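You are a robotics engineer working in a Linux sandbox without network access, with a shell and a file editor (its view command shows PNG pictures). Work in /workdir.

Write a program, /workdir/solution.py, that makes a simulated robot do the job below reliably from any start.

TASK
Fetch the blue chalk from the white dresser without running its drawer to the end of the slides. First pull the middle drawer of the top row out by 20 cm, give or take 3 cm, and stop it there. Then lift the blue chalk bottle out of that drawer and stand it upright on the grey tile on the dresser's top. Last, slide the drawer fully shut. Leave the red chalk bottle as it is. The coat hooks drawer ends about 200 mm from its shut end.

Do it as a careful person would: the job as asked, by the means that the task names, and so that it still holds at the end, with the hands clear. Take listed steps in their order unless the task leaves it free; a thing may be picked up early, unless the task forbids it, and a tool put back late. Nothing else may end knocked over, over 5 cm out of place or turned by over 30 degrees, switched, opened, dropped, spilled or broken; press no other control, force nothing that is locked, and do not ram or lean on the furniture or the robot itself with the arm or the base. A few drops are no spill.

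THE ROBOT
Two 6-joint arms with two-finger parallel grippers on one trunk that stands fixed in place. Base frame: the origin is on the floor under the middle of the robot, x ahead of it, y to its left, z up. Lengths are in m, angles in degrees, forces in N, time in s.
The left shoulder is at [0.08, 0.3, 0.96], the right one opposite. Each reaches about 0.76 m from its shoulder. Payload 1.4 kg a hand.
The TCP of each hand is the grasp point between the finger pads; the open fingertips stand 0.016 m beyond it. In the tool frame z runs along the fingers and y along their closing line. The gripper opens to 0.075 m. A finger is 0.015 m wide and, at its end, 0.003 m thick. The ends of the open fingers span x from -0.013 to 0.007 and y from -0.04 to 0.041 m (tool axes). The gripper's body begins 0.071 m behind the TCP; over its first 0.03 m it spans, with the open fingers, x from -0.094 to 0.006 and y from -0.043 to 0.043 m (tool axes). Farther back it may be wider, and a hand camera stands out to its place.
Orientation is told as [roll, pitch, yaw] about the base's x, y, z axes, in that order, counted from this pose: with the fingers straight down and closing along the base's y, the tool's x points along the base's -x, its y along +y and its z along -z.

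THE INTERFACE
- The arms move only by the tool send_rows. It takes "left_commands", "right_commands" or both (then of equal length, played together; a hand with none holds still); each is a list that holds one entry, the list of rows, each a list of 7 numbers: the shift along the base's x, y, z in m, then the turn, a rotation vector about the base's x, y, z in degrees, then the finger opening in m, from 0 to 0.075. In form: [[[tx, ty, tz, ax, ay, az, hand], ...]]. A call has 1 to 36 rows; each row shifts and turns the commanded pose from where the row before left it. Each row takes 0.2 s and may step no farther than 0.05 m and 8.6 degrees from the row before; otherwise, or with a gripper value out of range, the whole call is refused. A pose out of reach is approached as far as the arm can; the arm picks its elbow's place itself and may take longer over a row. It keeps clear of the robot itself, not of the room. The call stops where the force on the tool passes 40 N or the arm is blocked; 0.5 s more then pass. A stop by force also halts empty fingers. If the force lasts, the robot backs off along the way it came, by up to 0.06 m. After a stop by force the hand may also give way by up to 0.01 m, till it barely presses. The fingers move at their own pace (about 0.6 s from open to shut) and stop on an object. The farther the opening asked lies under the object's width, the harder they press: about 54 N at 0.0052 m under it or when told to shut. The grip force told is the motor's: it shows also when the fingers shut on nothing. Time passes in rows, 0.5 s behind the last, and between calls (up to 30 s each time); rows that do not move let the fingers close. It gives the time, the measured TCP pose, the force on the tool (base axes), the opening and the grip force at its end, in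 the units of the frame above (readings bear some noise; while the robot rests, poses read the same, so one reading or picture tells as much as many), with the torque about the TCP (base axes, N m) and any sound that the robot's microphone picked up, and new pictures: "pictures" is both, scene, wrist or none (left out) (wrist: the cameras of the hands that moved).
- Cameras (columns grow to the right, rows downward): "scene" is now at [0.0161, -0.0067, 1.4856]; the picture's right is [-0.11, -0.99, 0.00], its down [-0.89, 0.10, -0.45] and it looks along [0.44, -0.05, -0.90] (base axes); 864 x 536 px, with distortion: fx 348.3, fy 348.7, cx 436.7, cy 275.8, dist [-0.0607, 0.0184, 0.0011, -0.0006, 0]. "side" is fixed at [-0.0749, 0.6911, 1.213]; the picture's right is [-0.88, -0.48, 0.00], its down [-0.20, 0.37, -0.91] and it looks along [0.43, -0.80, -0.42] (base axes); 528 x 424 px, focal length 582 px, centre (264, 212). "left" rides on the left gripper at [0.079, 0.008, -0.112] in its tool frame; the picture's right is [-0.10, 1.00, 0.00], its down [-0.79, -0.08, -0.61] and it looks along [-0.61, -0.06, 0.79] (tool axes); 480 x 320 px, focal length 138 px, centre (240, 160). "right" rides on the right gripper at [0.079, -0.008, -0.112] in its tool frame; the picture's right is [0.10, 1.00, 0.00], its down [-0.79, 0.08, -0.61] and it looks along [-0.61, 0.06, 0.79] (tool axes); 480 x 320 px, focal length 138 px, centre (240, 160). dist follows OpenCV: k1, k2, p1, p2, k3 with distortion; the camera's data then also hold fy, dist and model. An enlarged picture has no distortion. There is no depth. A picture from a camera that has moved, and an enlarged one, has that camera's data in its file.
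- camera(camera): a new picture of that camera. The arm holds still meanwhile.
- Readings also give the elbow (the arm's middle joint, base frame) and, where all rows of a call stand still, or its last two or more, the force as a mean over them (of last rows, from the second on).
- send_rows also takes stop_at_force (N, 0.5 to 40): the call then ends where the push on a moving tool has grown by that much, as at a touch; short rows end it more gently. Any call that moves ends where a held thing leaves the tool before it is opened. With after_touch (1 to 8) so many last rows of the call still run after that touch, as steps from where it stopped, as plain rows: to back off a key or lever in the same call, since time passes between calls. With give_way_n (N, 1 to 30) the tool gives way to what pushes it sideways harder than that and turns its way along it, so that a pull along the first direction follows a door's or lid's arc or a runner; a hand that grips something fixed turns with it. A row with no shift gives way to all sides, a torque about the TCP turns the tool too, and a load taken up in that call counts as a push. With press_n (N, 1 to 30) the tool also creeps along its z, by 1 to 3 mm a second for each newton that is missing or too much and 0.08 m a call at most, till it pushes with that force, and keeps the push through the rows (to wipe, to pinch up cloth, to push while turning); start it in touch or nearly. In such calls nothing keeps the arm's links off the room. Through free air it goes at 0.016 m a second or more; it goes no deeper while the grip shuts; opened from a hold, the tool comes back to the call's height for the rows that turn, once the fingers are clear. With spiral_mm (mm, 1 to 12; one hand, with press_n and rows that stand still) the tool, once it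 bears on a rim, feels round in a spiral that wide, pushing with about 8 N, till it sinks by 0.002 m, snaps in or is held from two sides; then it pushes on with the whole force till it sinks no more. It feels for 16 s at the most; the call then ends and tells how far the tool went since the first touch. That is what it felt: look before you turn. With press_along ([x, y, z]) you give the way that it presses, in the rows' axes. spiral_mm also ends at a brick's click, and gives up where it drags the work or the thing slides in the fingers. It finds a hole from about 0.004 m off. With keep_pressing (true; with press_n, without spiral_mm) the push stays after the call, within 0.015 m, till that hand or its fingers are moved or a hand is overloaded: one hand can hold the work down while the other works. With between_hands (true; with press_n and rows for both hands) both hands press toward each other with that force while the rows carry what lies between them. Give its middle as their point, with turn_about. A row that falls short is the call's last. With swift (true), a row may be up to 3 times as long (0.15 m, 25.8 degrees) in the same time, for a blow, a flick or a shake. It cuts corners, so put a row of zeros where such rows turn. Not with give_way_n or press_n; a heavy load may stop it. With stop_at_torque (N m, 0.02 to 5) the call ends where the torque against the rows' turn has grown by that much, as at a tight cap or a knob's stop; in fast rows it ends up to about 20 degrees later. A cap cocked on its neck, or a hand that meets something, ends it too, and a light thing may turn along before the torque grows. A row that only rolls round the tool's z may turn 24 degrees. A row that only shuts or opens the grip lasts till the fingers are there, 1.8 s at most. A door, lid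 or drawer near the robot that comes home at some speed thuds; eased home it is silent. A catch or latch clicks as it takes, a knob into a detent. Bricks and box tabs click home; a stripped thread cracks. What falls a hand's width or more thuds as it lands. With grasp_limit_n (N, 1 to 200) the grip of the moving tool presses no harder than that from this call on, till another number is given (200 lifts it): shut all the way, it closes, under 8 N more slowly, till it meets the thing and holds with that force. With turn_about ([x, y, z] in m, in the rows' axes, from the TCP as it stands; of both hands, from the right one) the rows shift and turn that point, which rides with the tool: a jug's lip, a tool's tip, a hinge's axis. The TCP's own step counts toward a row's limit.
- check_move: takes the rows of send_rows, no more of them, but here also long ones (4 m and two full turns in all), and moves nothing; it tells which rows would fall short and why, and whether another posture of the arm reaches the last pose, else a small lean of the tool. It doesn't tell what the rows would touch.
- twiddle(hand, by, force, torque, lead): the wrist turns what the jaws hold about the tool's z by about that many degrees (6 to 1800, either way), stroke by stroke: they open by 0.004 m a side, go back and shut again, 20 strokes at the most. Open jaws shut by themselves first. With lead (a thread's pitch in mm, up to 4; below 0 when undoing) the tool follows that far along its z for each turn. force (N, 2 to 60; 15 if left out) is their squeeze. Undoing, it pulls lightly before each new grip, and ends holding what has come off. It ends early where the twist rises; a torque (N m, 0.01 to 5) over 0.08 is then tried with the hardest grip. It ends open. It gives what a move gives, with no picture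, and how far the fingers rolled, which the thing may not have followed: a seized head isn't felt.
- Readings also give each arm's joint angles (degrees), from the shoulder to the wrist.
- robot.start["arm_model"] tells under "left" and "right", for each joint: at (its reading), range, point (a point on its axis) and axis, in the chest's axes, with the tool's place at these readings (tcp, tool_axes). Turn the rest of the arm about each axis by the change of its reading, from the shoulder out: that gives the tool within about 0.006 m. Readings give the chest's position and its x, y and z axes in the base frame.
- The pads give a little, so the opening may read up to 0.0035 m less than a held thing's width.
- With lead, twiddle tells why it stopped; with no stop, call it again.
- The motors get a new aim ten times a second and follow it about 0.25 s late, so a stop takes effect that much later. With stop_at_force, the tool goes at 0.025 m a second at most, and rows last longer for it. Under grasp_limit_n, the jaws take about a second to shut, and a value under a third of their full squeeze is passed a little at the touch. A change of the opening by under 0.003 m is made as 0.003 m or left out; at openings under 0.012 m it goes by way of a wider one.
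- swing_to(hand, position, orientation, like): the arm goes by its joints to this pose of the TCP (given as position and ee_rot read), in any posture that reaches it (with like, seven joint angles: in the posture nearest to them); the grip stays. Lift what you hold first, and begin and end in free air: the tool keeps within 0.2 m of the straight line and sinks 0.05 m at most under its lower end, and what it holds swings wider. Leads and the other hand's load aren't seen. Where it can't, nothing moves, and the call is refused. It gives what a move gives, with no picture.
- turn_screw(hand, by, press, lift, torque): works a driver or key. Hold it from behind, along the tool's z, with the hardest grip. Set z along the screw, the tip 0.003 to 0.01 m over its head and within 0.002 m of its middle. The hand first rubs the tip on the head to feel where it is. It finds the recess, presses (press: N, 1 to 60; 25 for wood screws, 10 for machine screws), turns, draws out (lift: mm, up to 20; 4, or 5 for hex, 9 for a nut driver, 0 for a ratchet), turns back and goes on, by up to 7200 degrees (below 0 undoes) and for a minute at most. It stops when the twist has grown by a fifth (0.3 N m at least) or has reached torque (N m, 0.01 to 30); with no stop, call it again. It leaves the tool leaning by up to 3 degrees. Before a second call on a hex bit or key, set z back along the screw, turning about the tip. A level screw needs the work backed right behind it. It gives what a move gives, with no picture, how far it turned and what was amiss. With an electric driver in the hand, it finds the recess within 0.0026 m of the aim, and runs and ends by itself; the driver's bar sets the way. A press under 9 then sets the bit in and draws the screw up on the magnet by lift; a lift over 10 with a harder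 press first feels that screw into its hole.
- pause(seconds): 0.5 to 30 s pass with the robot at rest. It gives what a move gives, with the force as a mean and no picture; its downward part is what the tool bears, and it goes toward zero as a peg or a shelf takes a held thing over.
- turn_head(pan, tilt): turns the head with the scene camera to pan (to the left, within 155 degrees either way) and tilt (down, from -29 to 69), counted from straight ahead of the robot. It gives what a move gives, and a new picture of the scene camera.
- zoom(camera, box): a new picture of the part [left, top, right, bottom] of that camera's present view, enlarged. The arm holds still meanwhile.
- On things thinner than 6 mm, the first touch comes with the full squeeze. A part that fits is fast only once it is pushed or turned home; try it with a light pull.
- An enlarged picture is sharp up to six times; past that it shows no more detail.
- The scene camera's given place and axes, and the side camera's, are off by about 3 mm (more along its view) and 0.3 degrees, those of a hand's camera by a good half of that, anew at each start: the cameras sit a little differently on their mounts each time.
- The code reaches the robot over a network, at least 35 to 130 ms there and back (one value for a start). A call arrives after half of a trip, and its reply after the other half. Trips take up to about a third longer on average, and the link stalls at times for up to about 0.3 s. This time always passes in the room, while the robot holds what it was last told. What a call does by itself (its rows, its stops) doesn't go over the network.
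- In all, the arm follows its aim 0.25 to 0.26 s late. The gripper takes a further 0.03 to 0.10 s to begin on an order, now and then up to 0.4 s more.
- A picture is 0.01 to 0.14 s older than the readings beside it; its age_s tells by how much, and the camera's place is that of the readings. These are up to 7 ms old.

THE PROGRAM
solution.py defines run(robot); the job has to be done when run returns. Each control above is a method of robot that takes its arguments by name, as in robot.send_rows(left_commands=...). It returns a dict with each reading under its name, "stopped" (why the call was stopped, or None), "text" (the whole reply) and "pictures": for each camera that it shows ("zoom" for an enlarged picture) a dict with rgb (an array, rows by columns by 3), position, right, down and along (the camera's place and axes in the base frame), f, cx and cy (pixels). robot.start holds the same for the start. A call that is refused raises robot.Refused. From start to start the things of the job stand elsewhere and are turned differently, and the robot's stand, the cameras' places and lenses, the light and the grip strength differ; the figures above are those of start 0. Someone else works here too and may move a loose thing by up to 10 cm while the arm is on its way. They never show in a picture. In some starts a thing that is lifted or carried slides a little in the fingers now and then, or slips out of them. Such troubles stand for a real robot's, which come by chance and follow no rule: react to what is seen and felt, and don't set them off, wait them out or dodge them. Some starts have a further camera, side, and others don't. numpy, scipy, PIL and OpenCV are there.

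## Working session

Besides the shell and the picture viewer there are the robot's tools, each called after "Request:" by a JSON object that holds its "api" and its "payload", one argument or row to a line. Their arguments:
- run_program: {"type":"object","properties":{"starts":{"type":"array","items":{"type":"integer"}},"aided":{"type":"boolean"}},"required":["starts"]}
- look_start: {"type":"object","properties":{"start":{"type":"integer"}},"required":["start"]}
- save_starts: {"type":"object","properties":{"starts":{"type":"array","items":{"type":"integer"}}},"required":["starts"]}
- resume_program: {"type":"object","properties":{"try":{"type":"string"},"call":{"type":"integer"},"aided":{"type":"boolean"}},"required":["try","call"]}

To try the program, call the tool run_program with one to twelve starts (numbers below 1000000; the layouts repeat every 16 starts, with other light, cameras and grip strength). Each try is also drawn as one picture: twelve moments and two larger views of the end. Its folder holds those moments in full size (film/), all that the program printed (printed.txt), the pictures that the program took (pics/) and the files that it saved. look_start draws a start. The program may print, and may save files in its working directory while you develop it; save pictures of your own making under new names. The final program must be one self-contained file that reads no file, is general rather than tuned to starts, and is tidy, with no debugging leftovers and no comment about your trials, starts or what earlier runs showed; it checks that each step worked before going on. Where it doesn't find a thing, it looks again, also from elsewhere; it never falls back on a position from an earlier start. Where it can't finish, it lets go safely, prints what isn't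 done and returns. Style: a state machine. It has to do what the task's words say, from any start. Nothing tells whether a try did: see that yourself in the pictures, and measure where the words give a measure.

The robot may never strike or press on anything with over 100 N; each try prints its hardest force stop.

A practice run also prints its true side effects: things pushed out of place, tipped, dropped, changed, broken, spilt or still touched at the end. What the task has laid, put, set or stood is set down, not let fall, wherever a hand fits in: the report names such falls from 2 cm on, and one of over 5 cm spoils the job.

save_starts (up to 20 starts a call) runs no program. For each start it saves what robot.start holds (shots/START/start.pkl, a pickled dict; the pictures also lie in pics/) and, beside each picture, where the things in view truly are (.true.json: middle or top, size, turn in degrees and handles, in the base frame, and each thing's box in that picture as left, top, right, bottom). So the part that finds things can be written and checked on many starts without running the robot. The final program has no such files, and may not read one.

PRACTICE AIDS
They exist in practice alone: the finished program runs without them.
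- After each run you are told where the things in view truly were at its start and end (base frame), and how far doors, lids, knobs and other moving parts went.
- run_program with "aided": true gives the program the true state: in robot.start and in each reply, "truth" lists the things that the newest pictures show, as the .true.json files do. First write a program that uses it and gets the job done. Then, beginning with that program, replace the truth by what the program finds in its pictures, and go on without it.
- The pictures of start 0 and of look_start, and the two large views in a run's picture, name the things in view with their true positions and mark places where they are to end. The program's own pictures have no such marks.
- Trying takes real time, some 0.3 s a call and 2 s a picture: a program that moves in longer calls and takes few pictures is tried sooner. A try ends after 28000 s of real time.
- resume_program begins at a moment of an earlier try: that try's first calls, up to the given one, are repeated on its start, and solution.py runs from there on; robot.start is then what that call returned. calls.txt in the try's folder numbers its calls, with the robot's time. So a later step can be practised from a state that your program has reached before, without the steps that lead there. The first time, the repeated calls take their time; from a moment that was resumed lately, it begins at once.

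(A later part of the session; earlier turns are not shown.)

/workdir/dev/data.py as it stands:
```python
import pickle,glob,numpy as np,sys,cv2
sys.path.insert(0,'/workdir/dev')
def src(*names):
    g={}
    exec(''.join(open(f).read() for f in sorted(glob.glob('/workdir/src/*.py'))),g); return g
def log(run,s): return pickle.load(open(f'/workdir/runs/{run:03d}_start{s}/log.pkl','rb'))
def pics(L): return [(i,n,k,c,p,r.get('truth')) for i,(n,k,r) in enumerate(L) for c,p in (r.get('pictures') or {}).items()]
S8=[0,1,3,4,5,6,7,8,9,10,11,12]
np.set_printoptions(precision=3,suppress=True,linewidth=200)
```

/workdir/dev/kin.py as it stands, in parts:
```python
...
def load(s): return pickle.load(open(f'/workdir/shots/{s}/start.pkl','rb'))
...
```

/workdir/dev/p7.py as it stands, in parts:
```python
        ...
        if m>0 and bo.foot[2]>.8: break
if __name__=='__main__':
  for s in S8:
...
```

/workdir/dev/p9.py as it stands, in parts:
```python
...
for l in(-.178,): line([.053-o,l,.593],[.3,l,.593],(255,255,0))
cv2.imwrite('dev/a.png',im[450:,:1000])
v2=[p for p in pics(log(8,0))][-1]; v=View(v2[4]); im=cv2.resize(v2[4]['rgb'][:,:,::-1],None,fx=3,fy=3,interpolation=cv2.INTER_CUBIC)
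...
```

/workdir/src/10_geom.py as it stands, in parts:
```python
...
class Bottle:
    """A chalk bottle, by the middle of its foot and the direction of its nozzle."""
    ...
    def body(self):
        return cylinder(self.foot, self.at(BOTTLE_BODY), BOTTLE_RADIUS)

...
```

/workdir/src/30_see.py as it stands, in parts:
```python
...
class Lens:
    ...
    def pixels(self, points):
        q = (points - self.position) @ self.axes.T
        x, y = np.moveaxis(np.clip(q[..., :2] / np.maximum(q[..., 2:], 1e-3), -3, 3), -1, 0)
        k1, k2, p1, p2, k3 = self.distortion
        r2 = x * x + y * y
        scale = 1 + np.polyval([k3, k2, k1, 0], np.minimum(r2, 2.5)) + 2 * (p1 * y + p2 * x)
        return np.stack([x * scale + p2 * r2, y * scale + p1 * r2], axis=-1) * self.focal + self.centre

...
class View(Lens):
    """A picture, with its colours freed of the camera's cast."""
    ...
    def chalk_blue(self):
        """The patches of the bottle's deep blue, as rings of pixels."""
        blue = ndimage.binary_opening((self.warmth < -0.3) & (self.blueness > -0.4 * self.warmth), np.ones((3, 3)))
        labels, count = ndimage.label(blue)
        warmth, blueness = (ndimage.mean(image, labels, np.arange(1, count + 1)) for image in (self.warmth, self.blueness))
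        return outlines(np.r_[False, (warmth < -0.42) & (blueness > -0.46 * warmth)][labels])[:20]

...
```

```bash
cd /workdir && head -150 runs/013_start0/log.txt | cut -c1-260
```

```text
STATE find_dresser cpu1
  [1] t1.8 l n6 d[-83.   0.  69.] a[0. 0. 0.] g0.075 -> [0.3124, 0.3004, 0.9596] [0.5, 0.9, -0.5] lag [-2. -0.  0.] F [3.0, -0.3, 1.2] w 0.075 0.1  
  [2] t3.6 r n6 d[-89.  -0.  76.] a[0. 0. 0.] g0.075 -> [0.3126, -0.3006, 0.9579] [-0.4, -0.5, 0.7] lag [-3.  1.  2.] F [7.2, -1.1, 2.0] w 0.075 0.1  
  [3] t5.8 l n8 d[-69. 154.   0.] a[  3. -11.  40.] g0.075 -> [0.241, 0.4534, 0.9603] [0.2, -9.5, 40.3] lag [0. 0. 0.] F [0.3, -0.3, 0.2] w 0.075 0.0  
  [4] t8.0 r n8 d[ -69. -154.    2.] a[ -3.  -9. -41.] g0.075 -> [0.2415, -0.454, 0.9616] [-0.3, -9.2, -39.9] lag [-0.  1.  0.] F [1.7, -0.3, 0.7] w 0.075 0.1  
  [5] turn_head {'pan': 6.449076203449436, 'tilt': 57.0}
  [6] zoom {'camera': 'scene', 'box': [365, 253, 509, 342]}
  SEE find_handle [0.465  0.0533 0.703 ] | guess 
  END find_dresser opening 0.0 bottle None held None hold None None err []
STATE grip_handle cpu1
  [7] t10.6 l n1 d[0. 0. 0.] a[0. 0. 0.] g0.034 -> [0.2408, 0.4541, 0.9602] [0.2, -9.6, 40.2] lag [ 1. -0.  0.] F [1.2, 1.3, 1.6] w 0.0343 0.1  
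  [8] t13.4 l n10 d[  90. -163.  -86.] a[ 14. -13. -50.] g0.034 -> [0.3324, 0.2897, 0.8769] [10.0, -22.5, -14.0] lag [-1.  1. -2.] F [2.5, 0.4, 1.9] w 0.0343 0.0  
  [9] t16.1 l n11 d[  82. -186.  -97.] a[ 34.   3. -55.] g0.034 -> [0.4111, 0.1066, 0.7797] [35.3, 0.7, -74.7] lag [ 3. -3. -2.] F [-3.9, 5.0, 2.5] w 0.0343 0.1  
  [10] t17.5 l n4 d[ 15. -30. -13.] a[-1.  0. -9.] g0.034 -> [0.4282, 0.0772, 0.7667] [35.1, 0.0, -83.2] lag [ 1. -4. -3.] F [-1.4, 3.0, 1.8] w 0.0343 0.0  
  [11] zoom {'camera': 'left', 'box': [148, 71, 320, 186]}
  SEE find_handle [0.4616 0.0614 0.7   ] | guess 
  [12] t19.0 l n4 d[-5.  7. -3.] a[-0.  0. -0.] g0.034 -> [0.4253, 0.0807, 0.762] [35.2, 0.0, -83.3] lag [-1.  0. -1.] F [1.1, -1.1, 0.2] w 0.0343 0.0  
  [13] t20.1 l n3 d[-2.  4.  1.] a[-0.  0.  0.] g0.034 -> [0.4204, 0.0864, 0.7574] [34.4, 0.4, -83.7] lag [ 1. -2.  4.] F [1.8, -1.9, -3.5] w 0.0343 0.1  
  [14] t21.3 l n3 d[ 3. -2.  6.] a[-0. -1.  0.] g0.034 -> [0.4221, 0.0853, 0.7619] [34.7, 0.0, -83.6] lag [ 2. -2.  6.] F [-0.6, -0.9, -1.9] w 0.0343 0.1  
  [15] t22.5 l n3 d[ 13. -24. -11.] a[ 0. -0. -6.] g0.034 -> [0.4371, 0.0629, 0.7588] [35.6, -0.4, -89.0] lag [ 0. -4. -2.] F [-2.5, 3.1, 2.2] w 0.0343 0.0  
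  [16] zoom {'camera': 'left', 'box': [121, 41, 325, 177]}
  SEE find_handle [0.4655 0.0528 0.7033] | guess 
  [17] t23.7 l n3 d[-2. -2. -7.] a[ 0.  1. -1.] g0.034 -> [0.4362, 0.0599, 0.7539] [35.3, -0.2, -90.2] lag [-1. -3. -4.] F [-1.4, 2.1, 1.8] w 0.0343 0.0  
  [18] t25.1 l n4 d[ 13.   1. -29.] a[0. 0. 0.] g0.034 -> [0.4473, 0.059, 0.7253] [34.6, 0.0, -90.4] lag [ 1. -1. -4.] F [-2.3, 2.1, 2.5] w 0.0343 0.1  
  [19] zoom {'camera': 'left', 'box': [109, 30, 348, 190]}
  SEE find_handle [0.468  0.0539 0.7033] | guess 
  [20] t26.4 l n3 d[5. 3. 0.] a[-0. -0.  0.] g0.034 -> [0.4519, 0.0606, 0.7242] [34.8, 0.1, -90.2] lag [ 1. -0. -3.] F [-3.3, 2.8, 3.7] w 0.0343 0.0  
  [21] t28.1 l n6 d[ 14.   1. -25.] a[-0. -0.  0.] g0.034 -> [0.4657, 0.0617, 0.6988] [35.3, 0.1, -89.9] lag [ 1. -0. -3.] F [-3.7, 3.2, 3.8] w 0.0343 0.0  
  [22] t29.1 l n1 d[0. 0. 0.] a[0. 0. 0.] g0.000 -> [0.4653, 0.061, 0.6985] [35.1, -0.1, -90.1] lag [ 2.  1. -2.] F [-3.6, 2.4, 2.4] w 0.0098 54.0  
  END grip_handle opening 0.0 bottle None held None hold H left [0.466 0.053 0.701] az-90 t-0 way28 None err [(array([-0.    , -0.0083,  0.0024]), array([0., 0., 0.]))]
STATE pull_open cpu1
  [24] t31.7 l n10 d[-60.   0.   0.] a[0. 0. 0.] g0.000 -> [0.4269, 0.0596, 0.699] [37.7, -0.7, -91.1] lag [-20.   2.  -3.] F [10.5, -0.3, 0.6] w 0.01 54.4  
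  [26] t34.3 l n10 d[-60.   0.   0.] a[0. 0. 0.] g0.000 -> [0.3656, 0.0607, 0.7002] [37.8, 0.1, -90.6] lag [-19.   1.  -4.] F [9.7, 0.4, 0.5] w 0.01 54.1  
  [28] t36.9 l n10 d[-60.   0.   0.] a[ 0. 11.  0.] g0.000 -> [0.3126, 0.0624, 0.7025] [29.3, 0.7, -90.2] lag [-26.  -1.  -6.] F [9.7, -0.7, -0.7] w 0.0098 54.1  
  [30] t39.7 l n11 d[-60.   0.   0.] a[ 0. 18.  0.] g0.000 -> [0.2702, 0.0649, 0.7061] [16.7, 1.9, -89.8] lag [-43.  -3. -10.] F [9.2, -1.0, 0.1] w 0.01 53.7  
  [32] t41.3 l n5 d[-21.   0.   0.] a[0. 0. 0.] g0.000 -> [0.2512, 0.0651, 0.7065] [16.4, 1.9, -89.8] lag [-45.  -4. -10.] F [9.3, 2.7, 0.6] w 0.01 54.8  
  END pull_open opening 0.2104 bottle None held None hold H left [0.466 0.053 0.701] az-90 t-0 way28 None err [(array([-0.    , -0.0083,  0.0024]), array([0., 0., 0.]))]
STATE leave_handle cpu1
  [33] t43.8 l n10 d[45.  4. 10.] a[ -0. -15.  -0.] g0.000 -> [0.2535, 0.0641, 0.7061] [19.4, 0.5, -90.1] lag [-2.  1.  0.] F [2.8, -5.4, -0.3] w 0.0098 54.2  ['the left wrist leant on something, up to 12 N']
  [34] t45.2 l n1 d[0. 0. 0.] a[0. 0. 0.] g0.028 -> [0.2538, 0.0646, 0.7061] [19.3, 0.6, -90.0] lag [-3.  1.  0.] F [-0.4, -0.7, -0.9] w 0.0278 0.1  ['the left wrist leant on something, up to 10 N']
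  [35] t47.8 l n10 d[-13.   0.  58.] a[0. 0. 0.] g0.028 -> [0.2396, 0.0672, 0.7617] [20.3, 0.2, -90.0] lag [-2. -2.  3.] F [0.9, -2.9, -4.7] w 0.0278 0.0  ['the left wrist leant on something, up to 5 N']
  [36] t49.8 l n6 d[ 7.  6. 27.] a[-0.  0.  4.] g0.028 -> [0.244, 0.0733, 0.7876] [20.5, 0.6, -86.6] lag [ 1. -2.  4.] F [1.2, -3.4, -3.5] w 0.0278 0.0  
  [37] t51.7 l n7 d[ 9. 19. 52.] a[-0.  0.  8.] g0.028 -> [0.2525, 0.092, 0.8392] [20.3, 0.2, -78.9] lag [ 1. -2.  4.] F [-2.1, 3.1, -1.4] w 0.0278 0.0  
  [38] t53.9 l n8 d[ 26. 119.  44.] a[-7. -1. 35.] g0.028 -> [0.2822, 0.2083, 0.8861] [17.5, -7.3, -44.0] lag [-3.  1.  1.] F [1.6, -3.0, 0.2] w 0.0278 0.1  
  [39] t56.3 l n9 d[  2. 167.  43.] a[-19.   0.  49.] g0.028 -> [0.2819, 0.3769, 0.9291] [-0.2, -13.8, 8.8] lag [-1. -0.  2.] F [-1.0, -1.9, -1.6] w 0.0278 0.1  
  [40] t58.2 l n7 d[-38.  86.  28.] a[-2.  4. 31.] g0.028 -> [0.2447, 0.4599, 0.9581] [-0.7, -9.9, 40.1] lag [-2.  3.  1.] F [-1.8, -3.0, -1.8] w 0.0278 0.1  
  END leave_handle opening 0.2104 bottle None held None hold None None err []
STATE check_drawer cpu2
  [41] camera {'camera': 'scene'}
  [42] zoom {'camera': 'scene', 'box': [356, 334, 500, 423]}
  SEE find_handle [0.2527 0.053  0.703 ] | guess 
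  END check_drawer opening 0.2123 bottle None held None hold None None err []
STATE survey cpu2
  [43] camera {'camera': 'scene'}
  [44] zoom {'camera': 'scene', 'box': [334, 249, 526, 368]}
  SEE find_bottle B[0.4093 0.0957 0.593 ][-0.  0.  1.] | guess 
  SEE survey_top T[ 0.595  -0.0597  0.849 ] | guess 
  END survey opening 0.2123 bottle B[0.4093 0.0957 0.593 ][-0.  0.  1.] held None hold None T[ 0.595  -0.0597  0.849 ] err []
STATE grasp cpu2
  [45] t62.2 r n1 d[0. 0. 0.] a[0. 0. 0.] g0.069 -> [0.2416, -0.4537, 0.9619] [-0.3, -9.5, -39.9] lag [-0.  1.  0.] F [1.1, -2.0, 1.4] w 0.069 0.1  
  [46] t64.7 r n9 d[ 85. 179. -50.] a[ -5. -19.  44.] g0.069 -> [0.3283, -0.2742, 0.9148] [1.2, -28.9, 3.7] lag [-2. -0. -3.] F [2.0, -1.5, 2.5] w 0.069 0.0  
  [47] t67.2 r n10 d[ 66. 207. -59.] a[ 10. -17.  50.] g0.069 -> [0.3923, -0.0709, 0.8522] [0.6, -48.1, 54.1] lag [0. 4. 1.] F [-5.3, -3.4, 1.9] w 0.069 0.0  
  [48] t68.6 r n4 d[ 13.  44. -11.] a[ 1. -1.  9.] g0.069 -> [0.408, -0.026, 0.8433] [-0.6, -50.5, 64.4] lag [-2.  3. -1.] F [-1.7, -0.9, 1.4] w 0.069 0.0  
  [49] zoom {'camera': 'right', 'box': [193, 0, 358, 110]}
  SEE bottle_near B[0.3958 0.1172 0.6149][ 0.061 -0.074  0.995] | guess B[0.4093 0.0957 0.593 ][-0.  0.  1.]
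  [50] t70.3 r n5 d[-2.  3.  9.] a[ 4.  4. -0.] g0.069 -> [0.4038, -0.0207, 0.8502] [7.5, -52.0, 58.9] lag [0. 1. 1.] F [-3.0, 0.3, 0.3] w 0.069 0.1  
  [51] t71.6 r n4 d[  3.  46. -34.] a[ 1. -0.  7.] g0.069 -> [0.4064, 0.0239, 0.8205] [8.7, -52.4, 64.3] lag [ 1.  2. -3.] F [-2.3, -2.9, 1.5] w 0.069 0.1  
  [52] zoom {'camera': 'right', 'box': [169, 0, 348, 120]}
  SEE bottle_near B[0.4025 0.0932 0.5928][0.004 0.027 1.   ] | guess B[0.4093 0.0957 0.593 ][-0.  0.  1.]
  [53] t72.9 r n3 d[-5.  5. -2.] a[-2. -0.  1.] g0.069 -> [0.4016, 0.0288, 0.8179] [7.8, -51.9, 66.0] lag [ 0.  2. -2.] F [-0.7, -1.2, 1.0] w 0.069 0.1  
  [54] t74.3 r n4 d[ -3.  30. -37.] a[-1. -0.  2.] g0.069 -> [0.399, 0.0581, 0.7806] [6.2, -50.7, 69.4] lag [-0.  3. -2.] F [-3.1, -2.3, 2.9] w 0.069 0.0  
  [55] zoom {'camera': 'right', 'box': [146, 0, 357, 141]}
  SEE bottle_near B[0.4059 0.1008 0.5934][-0.008 -0.023  1.   ] | guess B[0.4093 0.0957 0.593 ][-0.  0.  1.]
  [56] t75.7 r n4 d[-5.  2. -0.] a[ 2. -0.  0.] g0.069 -> [0.397, 0.0624, 0.7809] [5.9, -52.9, 69.8] lag [-4.  1. -2.] F [4.0, 1.2, -0.3] w 0.069 0.1  
  [57] t76.9 r n3 d[-3. -2. -0.] a[0. 1. 0.] g0.069 -> [0.3918, 0.06, 0.7776] [7.3, -52.8, 68.6] lag [-2.  1.  1.] F [4.1, 2.8, -1.8] w 0.069 0.0  
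  [58] t78.2 r n4 d[ -0.  15. -21.] a[-0. -0.  1.] g0.069 -> [0.3891, 0.0738, 0.7599] [7.8, -52.9, 69.2] lag [ 0.  2. -2.] F [-4.1, -5.1, 3.5] w 0.069 0.1  
  [59] zoom {'camera': 'right', 'box': [129, 0, 357, 152]}
  SEE bottle_near B[0.4046 0.0971 0.5929][0.019 0.01  1.   ] | guess B[0.4093 0.0957 0.593 ][-0.  0.  1.]
  [60] t79.5 r n3 d[ 1.  4. -3.] a[-1.  1. -0.] g0.069 -> [0.3924, 0.08, 0.7596] [7.6, -53.0, 69.6] lag [-2.  0. -5.] F [-3.1, -4.0, 2.9] w 0.069 0.0  
  [61] t80.7 r n3 d[-3. -2. -3.] a[-1.  1. -0.] g0.069 -> [0.39, 0.0786, 0.7566] [7.9, -51.8, 68.7] lag [-2. -0. -4.] F [-1.6, -1.9, 1.4] w 0.069 0.0  
  [62] t82.0 r n4 d[  4.  14. -26.] a[0. 0. 0.] g0.069 -> [0.391, 0.0903, 0.729] [8.9, -51.3, 68.1] lag [ 0.  2. -2.] F [-0.5, -2.4, 2.6] w 0.069 0.1  
  [63] zoom {'camera': 'right', 'box': [108, 0, 376, 179]}
  SEE bottle_near None | guess B[0.4093 0.0957 0.593 ][-0.  0.  1.]
  [64] t83.2 r n3 d[3. 2. 2.] a[ 0. -1. -0.] g0.069 -> [0.3939, 0.0937, 0.7308] [8.1, -51.8, 68.5] lag [-0.  1. -2.] F [-0.6, -0.1, 0.9] w 0.069 0.0  
  [65] t84.6 r n4 d[  4.  13. -26.] a[0. 0. 0.] g0.069 -> [0.3972, 0.1066, 0.7074] [8.3, -51.7, 68.6] lag [ 0.  1. -4.] F [-2.6, -3.1, 2.5] w 0.069 0.0  
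  [66] t86.5 r n1 d[0. 0. 0.] a[0. 0. 0.] g0.000 -> [0.3978, 0.108, 0.7073] [8.6, -51.8, 68.5] lag [-0. -0. -4.] F [-3.4, -2.9, 2.7] w 0.0494 31.5  
  [67] zoom {'camera': 'right', 'box': [97, 1, 390, 196]}
  SEE bottle_near None | guess B[0.4093 0.0957 0.593 ][-0.  0.  1.]
  END grasp opening 0.2123 bottle None held B[ 0.078  -0.0004  0.0644][-0.765  0.004 -0.644] hold H right [0.409 0.096 0.692] az75 t50 way30 T[ 0.595  -0.0597  0.849 ] err [(array([ 0.0118, -0.0113, -0.0131]), array([-3.4, -4.3,  0. ]))]
STATE carry cpu5
  [68] t88.4 r n5 d[ 0. -0. 12.] a[-0.  0. -0.] g0.000 -> [0.3981, 0.1081, 0.7083] [8.6, -51.9, 68.5] lag [-1. -0.  7.] F [2.3, 2.8, -3.8] w 0.0494 31.3  
  [69] t90.6 r n8 d[ -4. -14.  66.] a[-0.  0. -2.] g0.000 -> [0.3861, 0.0879, 0.7628] [9.6, -49.0, 66.0] lag [ 8.  6. 18.] F [3.8, 4.0, -7.6] w 0.0494 31.7  
  [70] t92.9 r n9 d[ 26. -57. 178.] a[  1.   0. -21.] g0.000 -> [0.4107, 0.0318, 0.9326] [9.8, -48.5, 45.8] lag [ 9.  5. 26.] F [0.4, -0.1, -5.6] w 0.0494 31.7  
  [71] t95.3 r n9 d[140. -65.  71.] a[ -0.   1. -24.] g0.000 -> [0.5519, -0.0304, 1.0151] [8.7, -48.4, 22.3] lag [ 8.  2. 15.] F [-11.2, -5.3, -7.1] w 0.0494 31.7  
  [72] t96.6 r n4 d[ 32. -17. -12.] a[-1.  1. -5.] g0.000 -> [0.5845, -0.0475, 1.0048] [7.7, -47.5, 18.9] lag [ 7.  2. 13.] F [-10.0, -3.2, -5.3] w 0.0494 32.0  
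  END carry opening 0.2123 bottle None held B[ 0.078  -0.0004  0.0644][-0.765  0.004 -0.644] hold H right [ 0.596 -0.059  0.95 ] az24 t50 way60 T[ 0.595  -0.0597  0.849 ] err [(array([ 0.0118, -0.0113, -0.0131]), array([-3.4, -4.3,  0. ]))]
STATE line_up cpu5
  [73] zoom {'camera': 'right', 'box': [96, 5, 382, 196]}
  SEE bottle_near B[ 0.5929 -0.0625  0.8949][-0.122 -0.019  0.992] | guess B[ 0.5959 -0.0589  0.8905][-0.006 -0.003  1.   ]
  [74] camera {'camera': 'scene'}
  SEE survey_top T[ 0.595  -0.0597  0.849 ] | guess 
  [75] zoom {'camera': 'scene', 'box': [428, 151, 572, 240]}
  SEE bottle_near B[ 0.5846 -0.0578  0.8886][-0.043  0.064  0.997] | guess B[ 0.5919 -0.0603  0.8949][-0.106 -0.054  0.993]
  END line_up opening 0.2123 bottle None held B[ 0.0774 -0.      0.0583][-0.688  0.    -0.726] hold H right [ 0.61  -0.053  0.945] az24 t43 way60 T[ 0.595  -0.0597  0.849 ] err [(array([ 0.0119,  0.0052, -0.0189]), array([-10.2,  -0.7,  -0.5]))]
STATE set_down cpu6
  [76] t98.8 r n5 d[  9. -13.  -1.] a[4. 2. 1.] g0.000 -> [0.5938, -0.0606, 1.0026] [12.9, -46.0, 14.7] lag [ 7.  2. 14.] F [-7.8, -2.1, -5.8] w 0.0494 31.3  
  [77] t100.6 r n6 d[  4.   2. -21.] a[ 1. -0.  1.] g0.000 -> [0.5972, -0.0592, 0.9827] [14.4, -45.6, 14.3] lag [ 7.  3. 13.] F [1.4, 0.6, -0.6] w 0.0494 31.7  
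  [78] t102.0 r n4 d[ 1.  1. -7.] a[-0. -1.  0.] g0.000 -> [0.5985, -0.058, 0.9698] [14.1, -45.8, 14.8] lag [ 7.  3. 18.] F [6.7, 2.2, -0.3] w 0.0494 31.8  
  [79] t103.3 r n4 d[ 0.  0. -5.] a[0. 0. 0.] g0.000 -> [0.5995, -0.0583, 0.9676] [14.2, -46.0, 14.7] lag [ 6.  3. 16.] F [4.2, 1.3, 0.0] w 0.0494 31.7  
  [80] t104.7 r n4 d[ 0.  0. -5.] a[0. 0. 0.] g0.000 -> [0.6019, -0.057, 0.9655] [14.3, -46.9, 14.6] lag [ 3.  2. 13.] F [6.8, 2.2, 1.0] w 0.0494 31.9  
  [81] t106.0 r n4 d[ 0.  0. -5.] a[0. 0. 0.] g0.000 -> [0.6027, -0.0565, 0.9654] [14.4, -47.6, 14.5] lag [2. 1. 8.] F [4.4, 2.4, 2.1] w 0.0494 31.6  
  [82] t107.4 r n4 d[0. 0. 5.] a[0. 0. 0.] g0.000 -> [0.6025, -0.0566, 0.9656] [14.4, -47.5, 14.5] lag [ 3.  1. 13.] F [1.3, 1.0, -1.2] w 0.0494 31.8  
  [83] t108.3 r n1 d[0. 0. 0.] a[0. 0. 0.] g0.069 -> [0.6028, -0.0563, 0.9676] [14.5, -47.8, 14.6] lag [ 2.  1. 11.] F [-1.5, 0.0, -2.6] w 0.0685 0.1  
  [84] t110.1 r n6 d[-20.  -9.  13.] a[ 0. -0.  0.] g0.069 -> [0.5846, -0.0637, 0.9828] [14.6, -48.1, 14.5] lag [ 0. -1.  8.] F [9.2, 3.5, 2.2] w 0.0685 0.1  
  [85] t111.9 r n6 d[-22. -11.  11.] a[-0.  0.  0.] g0.069 -> [0.5633, -0.0743, 0.9936] [14.7, -48.1, 14.3] lag [-1. -1.  8.] F [6.2, 2.7, 1.3] w 0.0685 0.1  
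  [86] t113.2 r n4 d[-8. -3.  4.] a[-0.  0.  0.] g0.069 -> [0.5572, -0.077, 1.0003] [14.4, -48.1, 14.7] lag [-3. -1.  5.] F [5.1, 2.0, 1.7] w 0.0685 0.2  
  [87] t115.3 r n7 d[-56. -52.  -6.] a[ 1.  7. -8.] g0.069 -> [0.5012, -0.1273, 0.9974] [17.0, -42.3, 5.9] lag [-2. -3.  2.] F [4.1, 1.3, 0.8] w 0.0685 0.1  
  [88] t117.6 r n9 d[-118. -146.  -11.] a[  1.  19. -21.] g0.069 -> [0.3845, -0.2761, 0.9895] [16.6, -24.1, -15.9] lag [-4. -1. -1.] F [4.9, 0.3, 2.4] w 0.0685 0.0  
  [89] t120.4 r n11 d[-153. -183.   -9.] a[  2.  23. -26.] g0.069 -> [0.2303, -0.4578, 0.9798] [7.4, -2.5, -40.4] lag [-2. -2.  0.] F [-2.3, 3.8, -2.4] w 0.0685 0.1  
  END set_down opening 0.2123 bottle B[ 0.6017 -0.057   0.849 ][0. 0. 1.] held None hold None T[ 0.595  -0.0597  0.849 ] err []
STATE survey cpu6
  [90] camera {'camera': 'scene'}
  [91] zoom {'camera': 'scene', 'box': [407, 149, 584, 259]}
  SEE find_bottle B[ 0.6034 -0.0603  0.8401][ 0. -0.  1.] | guess 
  SEE find_bottle B[ 0.5949 -0.0593  0.849 ][ 0. -0.  1.] | guess 
  SEE survey_top T[ 0.595  -0.0597  0.849 ] | guess 
  END survey opening 0.2123 bottle B[ 0.5949 -0.0593  0.849 ][ 0. -0.  1.] held None hold None T[ 0.595  -0.0597  0.849 ] err []
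STATE grip_handle cpu7
  [92] t121.8 l n1 d[0. 0. 0.] a[0. 0. 0.] g0.034 -> [0.2456, 0.4617, 0.9594] [-0.7, -10.1, 40.2] lag [-3.  1. -0.] F [-1.0, -1.6, -0.4] w 0.0338 0.2  
  [93] t124.4 l n9 d[  49. -156.  -45.] a[  8.  -5. -52.] g0.034 -> [0.2938, 0.3059, 0.9161] [5.4, -14.6, -13.4] lag [-2.  1. -1.] F [-1.3, 1.0, 0.2] w 0.0338 0.1  
  [94] t126.8 l n9 d[ -28. -172.  -46.] a[ 22.   3. -48.] g0.034 -> [0.2629, 0.1376, 0.8674] [20.8, 0.8, -64.0] lag [ 1. -3.  1.] F [-1.8, 2.9, -0.7] w 0.0338 0.1  
  [95] t128.7 l n7 d[ -9. -70. -35.] a[ -0.  -1. -19.] g0.034 -> [0.2585, 0.0645, 0.8368] [21.6, -0.5, -82.9] lag [-4.  0. -3.] F [-0.3, 0.5, 2.7] w 0.0338 0.2  
  [96] t130.9 l n8 d[-13.  -6. -46.] a[ 0.  1. -4.] g0.034 -> [0.2461, 0.0568, 0.7913] [21.3, 0.0, -87.3] lag [-4.  1. -4.] F [0.0, 1.2, 3.0] w 0.0338 0.1  
  [97] t132.0 l n3 d[-1.  1. -5.] a[-0.  0. -0.] g0.034 -> [0.244, 0.0574, 0.7861] [21.3, 0.1, -88.1] lag [-4.  2. -3.] F [-0.2, -0.4, 1.5] w 0.0338 0.0  
  [98] zoom {'camera': 'left', 'box': [126, 47, 314, 172]}
  SEE find_handle [0.253  0.0683 0.7076] | guess 
  [99] t133.7 l n5 d[ 1. 15.  5.] a[-0.  0.  0.] g0.034 -> [0.2429, 0.0751, 0.7853] [20.5, 1.0, -88.1] lag [-2. -1.  3.] F [1.0, -2.7, -4.2] w 0.0338 0.1  
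  [100] t134.8 l n3 d[ 2. -2.  6.] a[-1. -1.  0.] g0.034 -> [0.2445, 0.0729, 0.7917] [20.8, -0.2, -87.9] lag [-1. -1.  2.] F [-0.1, -1.2, -2.5] w 0.0338 0.2  
  [101] t136.7 l n6 d[ -5.  -5. -28.] a[ 0. -0. -2.] g0.034 -> [0.2419, 0.0666, 0.7687] [21.2, -1.0, -89.4] lag [-4.  1. -2.] F [0.9, -2.2, -0.6] w 0.0338 0.1  
  [102] zoom {'camera': 'left', 'box': [119, 35, 330, 175]}
  SEE find_handle [0.2535 0.0525 0.7013] | guess 
  [103] t138.0 l n3 d[-2.  1. -6.] a[ 1.  0. -1.] g0.034 -> [0.2398, 0.0681, 0.7623] [21.1, -0.2, -89.7] lag [-4.  0. -2.] F [1.3, 2.5, 2.6] w 0.0338 0.0  
  [104] t139.8 l n6 d[  6.  -1. -25.] a[ 0.  0. -0.] g0.034 -> [0.2461, 0.0651, 0.7407] [21.3, 0.1, -90.5] lag [-4.  2. -6.] F [-0.8, 2.1, 3.0] w 0.0338 0.0  
  [105] t141.1 l n4 d[ 1.  2. -8.] a[-0.  0.  1.] g0.034 -> [0.2481, 0.0644, 0.7348] [20.9, -0.5, -90.3] lag [-5.  6. -7.] F [-0.4, 0.0, 4.4] w 0.0338 0.0  ['the left wrist leant on something, up to 8 N']
  [106] zoom {'camera': 'left', 'box': [104, 28, 349, 191]}
  SEE find_handle [0.2546 0.0523 0.7032] | guess 
  [107] t142.4 l n3 d[ 1.  2. -1.] a[ 1. -0.  0.] g0.034 -> [0.248, 0.0644, 0.7345] [20.8, -0.6, -90.2] lag [-3.  8. -9.] F [-1.7, 1.3, 6.0] w 0.0338 0.1  ['the left wrist leant on something, up to 10 N']
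  [108] t143.5 l n3 d[ 1.  2. -1.] a[ 1. -0.  0.] g0.034 -> [0.2479, 0.0644, 0.7344] [20.8, -0.5, -90.2] lag [ -2.  10. -10.] F [-3.0, 2.4, 7.7] w 0.0338 0.1  ['the left wrist leant on something, up to 11 N']
  [109] t144.7 l n3 d[ 1.  2. -1.] a[ 1. -0.  0.] g0.034 -> [0.2479, 0.0649, 0.7343] [20.7, -0.2, -90.3] lag [ -1.  12. -11.] F [-2.5, 1.0, 8.4] w 0.0338 0.1  ['the left wrist leant on something, up to 12 N']
  [110] t146.4 l n6 d[  7.   2. -26.] a[ 0. -0.  0.] g0.034 -> [0.2426, 0.0667, 0.7281] [18.4, 0.4, -90.7] lag [ 12.  12. -30.] F [-8.6, 8.3, 27.6] w 0.0338 0.0  ['the left wrist leant on something, up to 39 N', 'hardest press of base, trunk or arm so far: 39 
```

View /workdir/runs/013_start0/film.png

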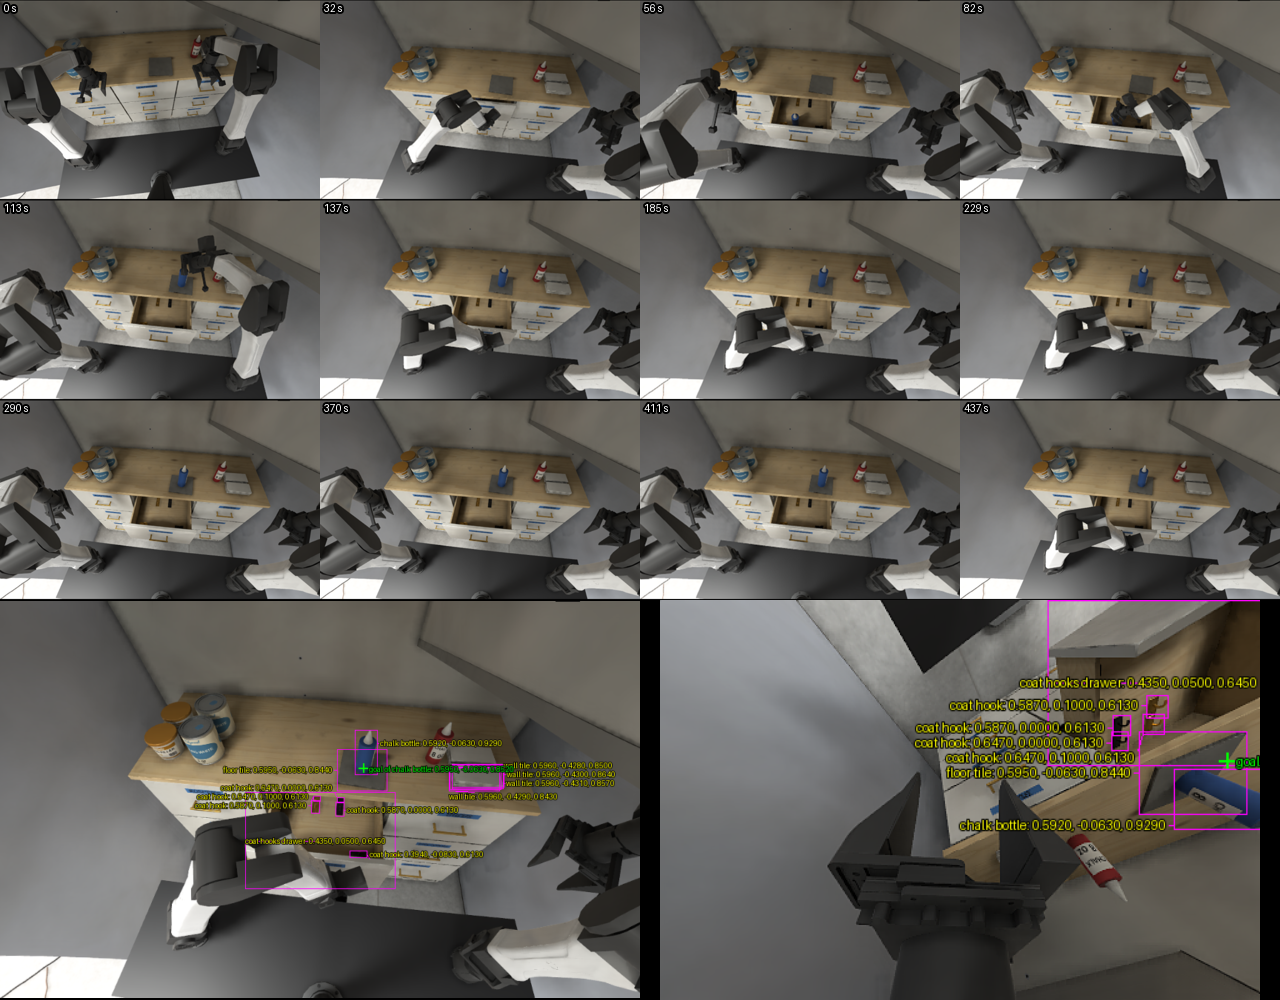

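```bash
cd /workdir && cat > dev/ov.py <<'EOF'
# overlay of bottle fits: ov.py run start [cols]
from data import *
g=src(); globals().update(g)
def tiles(run,s,only=None):
    L=log(run,s); F=pickle.load(open(f'/workdir/runs/{run:03d}_start{s}/fits.pkl','rb')); out=[]
    for i,name,pos,axes,bs in F:
        if name not in('bottle_near','find_bottle') or (only and i not in only): continue
        pic=list(L[i][2]['pictures'].values())[0]; v=View(pic); v.position,v.axes=pos,axes
        im=np.ascontiguousarray(pic['rgb'][:,:,::-1]); im=np.clip(255*(im/255.)**.7,0,255).astype(np.uint8)
        for p in v.chalk_blue(): cv2.polylines(im,[p],True,(0,255,255),1)
        for b,c in zip(bs,((0,0,255),(0,255,0))):
            if b is not None:
                cv2.polylines(im,[cv2.convexHull(v.pixels(Bottle(*b).body()).round().astype(np.int32))],True,c,1)
        im=cv2.resize(im,(480,320),interpolation=cv2.INTER_AREA); cv2.putText(im,f'{s}:{i}',(3,14),0,.5,(255,255,255),1); out.append(im)
    return out
def sheet(out,cols=4,name='dev/a.png'):
    while len(out)%cols: out.append(0*out[0])
    cv2.imwrite('/workdir/'+name,np.vstack([np.hstack(out[i:i+cols]) for i in range(0,len(out),cols)]))
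if __name__=='__main__':
    sheet(tiles(int(sys.argv[1]),int(sys.argv[2]),[int(x) for x in sys.argv[3:]]))
EOF
python3 dev/ov.py 13 0; python3 -c "
import sys; sys.path.insert(0,'dev')
from data import *
L=log(13,0)
for i in (49,67,73,75):
    print(i,L[i][2]['pictures']['zoom']['rgb'].shape,[ (t['centre'],t.get('tilt'),{k:v for k,v in t.items() if k not in('centre','box')}) for t in L[i][2]['truth'] if t['name']=='chalk bottle' and t['centre'][1]>-.2])
"
```

```text
49 (320, 480, 3) [([0.406, 0.092, 0.673], 0, {'name': 'chalk bottle', 'size': [0.051, 0.051, 0.16], 'yaw': 74.0, 'tilt': 0, 'foot_top_z': [0.593, 0.753]})]
67 (320, 480, 3) [([0.408, 0.091, 0.673], 1, {'name': 'chalk bottle', 'size': [0.051, 0.051, 0.16], 'yaw': 75.0, 'tilt': 1, 'foot_top_z': [0.593, 0.754]})]
73 (320, 480, 3) [([0.582, -0.056, 0.971], 5, {'name': 'chalk bottle', 'size': [0.051, 0.051, 0.16], 'yaw': 25.0, 'tilt': 5, 'foot_top_z': [0.888, 1.053]})]
75 (538, 864, 3) [([0.582, -0.056, 0.971], 5, {'name': 'chalk bottle', 'size': [0.051, 0.051, 0.16], 'yaw': 25.0, 'tilt': 5, 'foot_top_z': [0.888, 1.053]})]
```

View /workdir/dev/a.png

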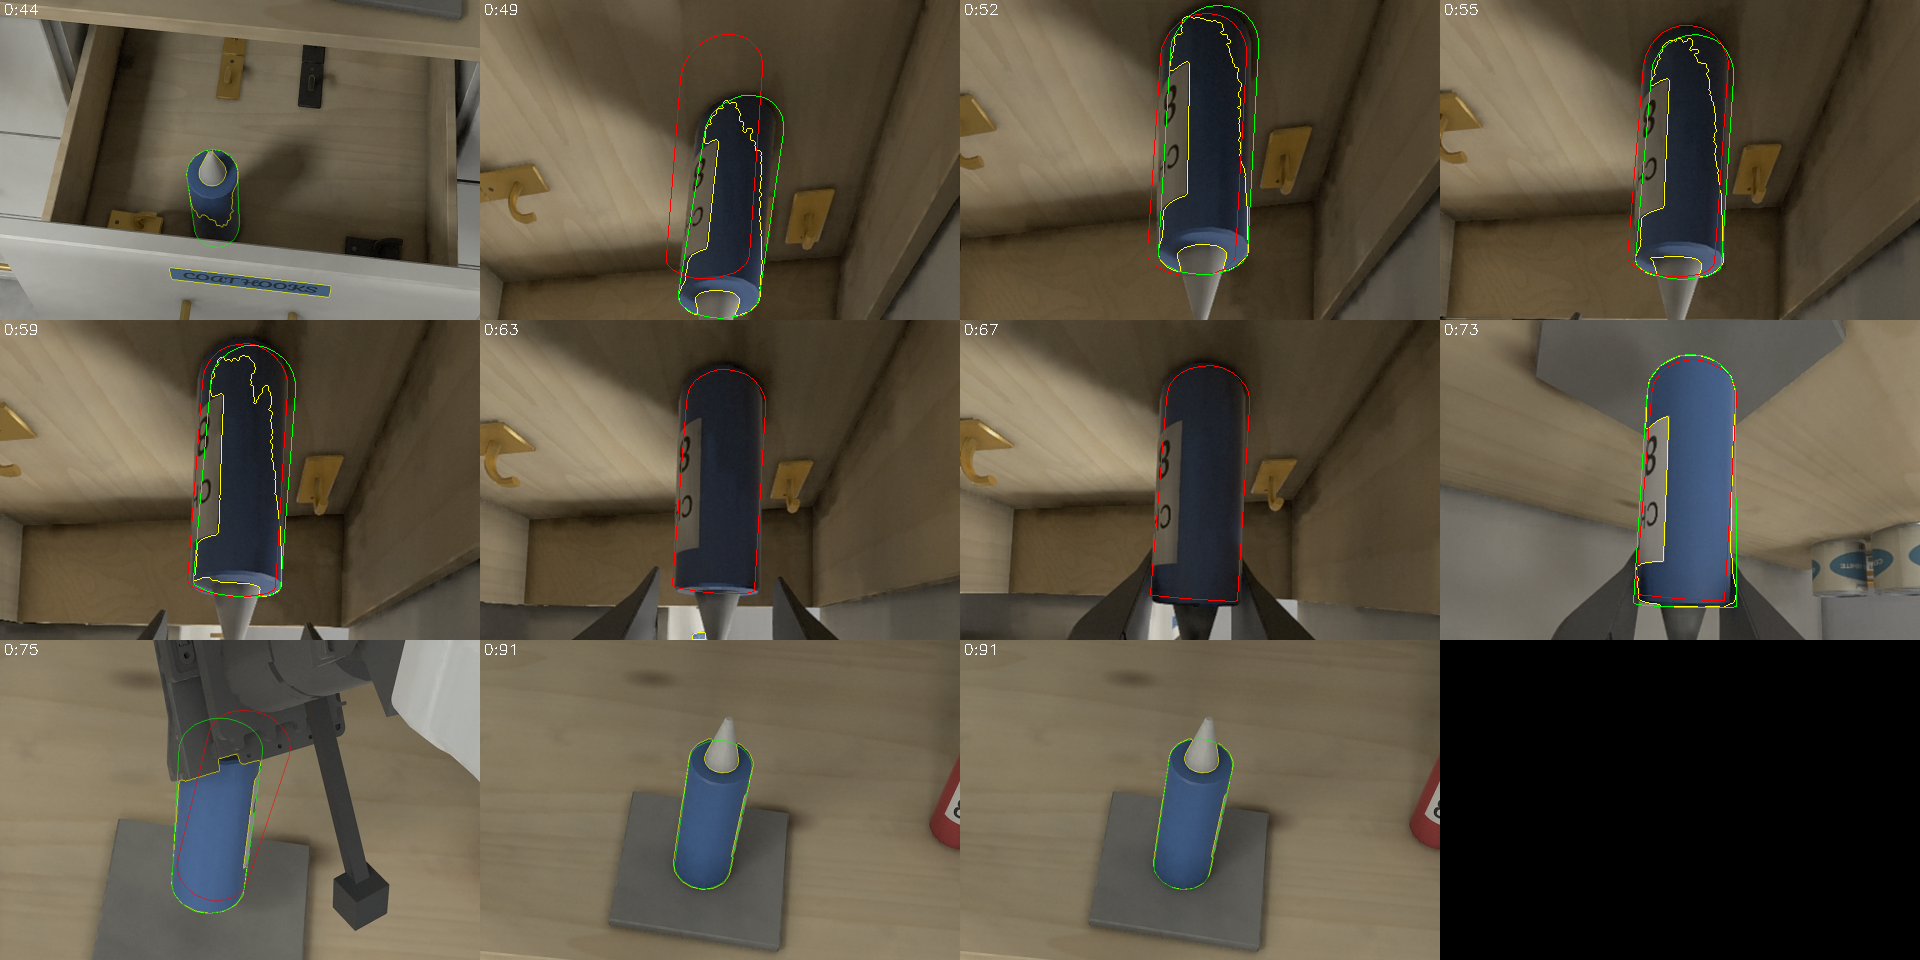

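```bash
cd /workdir && cat > dev/q1.py <<'EOF'
from ov import *
L=log(13,0); out=[]
for i in (49,55,63,67):
    v=View(L[i][2]['pictures']['zoom']); out.append(cv2.applyColorMap(np.clip((v.warmth+1)*128,0,255).astype(np.uint8),cv2.COLORMAP_JET))
    row=150; print(i,v.warmth[row,190:320:4].round(1)); print('   ',v.light[row,190:320:4].round(0))
for i in (49,55,63,67):
    v=View(L[i][2]['pictures']['zoom']); out.append(cv2.applyColorMap(np.clip((v.blueness+.6)*200,0,255).astype(np.uint8),cv2.COLORMAP_JET))
sheet(out)
EOF
python3 dev/q1.py
```

```text
49 [ 0.4  0.4  0.4  0.5  0.5  0.5  0.3 -0.1  0.3  0.4  0.4  0.4 -0.3 -0.4 -0.5 -0.5 -0.5 -0.5 -0.4 -0.4 -0.4 -0.3 -0.3 -0.2  0.   0.3  0.7  0.7  0.7  0.7  0.7  0.7  0.6]
    [68. 65. 60. 55. 51. 40. 40. 25. 44. 46. 45. 44. 16. 15. 15. 15. 15. 13. 12. 12. 11. 11. 12. 13. 13. 20. 19. 24. 27. 29. 30. 31. 35.]
55 [ 0.4  0.5  0.5  0.4  0.4  0.4  0.3  0.3  0.3 -0.2 -0.5 -0.5 -0.5 -0.5 -0.5 -0.6 -0.6 -0.6 -0.4 -0.4 -0.4 -0.3 -0.2  0.1  0.5  0.7  0.7  0.8  1.1  1.4  1.5  1.5  1.5]
    [94. 92. 67. 58. 55. 52. 50. 48. 47. 20. 19. 18. 18. 17. 17. 15. 16. 12. 12. 11. 12. 14. 16. 20. 27. 29. 28. 21. 24. 40. 38. 38. 39.]
63 [ 0.4  0.4  0.4  0.8  0.3  0.3  0.3  0.3 -0.3 -0.4 -0.4 -0.4 -0.5 -0.5 -0.4 -0.4 -0.4 -0.4 -0.4 -0.3 -0.2 -0.1  0.2  0.5  0.6  0.6  0.7  1.2  1.5  1.5  1.6  1.6  1.5]
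    [115. 116.  52.  12.  48.  45.  42.  40.  17.  18.  18.  18.  15.  15.  16.  15.  14.  13.  13.  13.  14.  16.  23.  32.  32.  32.  25.  46.  47.  45.  43.  45.  46.]
67 [ 0.4  0.4  0.5  0.4  0.7  0.3  0.3  0.3 -0.3 -0.4 -0.5 -0.5 -0.5 -0.5 -0.5 -0.4 -0.4 -0.4 -0.4 -0.3 -0.2 -0.1  0.2  0.4  0.6  0.6  0.7  1.   1.4  1.5  1.5  1.5  1.5]
    [121. 121.  42.  51.  12.  48.  44.  40.  18.  20.  21.  20.  18.  17.  16.  16.  14.  15.  14.  15.  13.  14.  16.  32.  33.  35.  28.  30.  49.  48.  45.  44.  46.]
```

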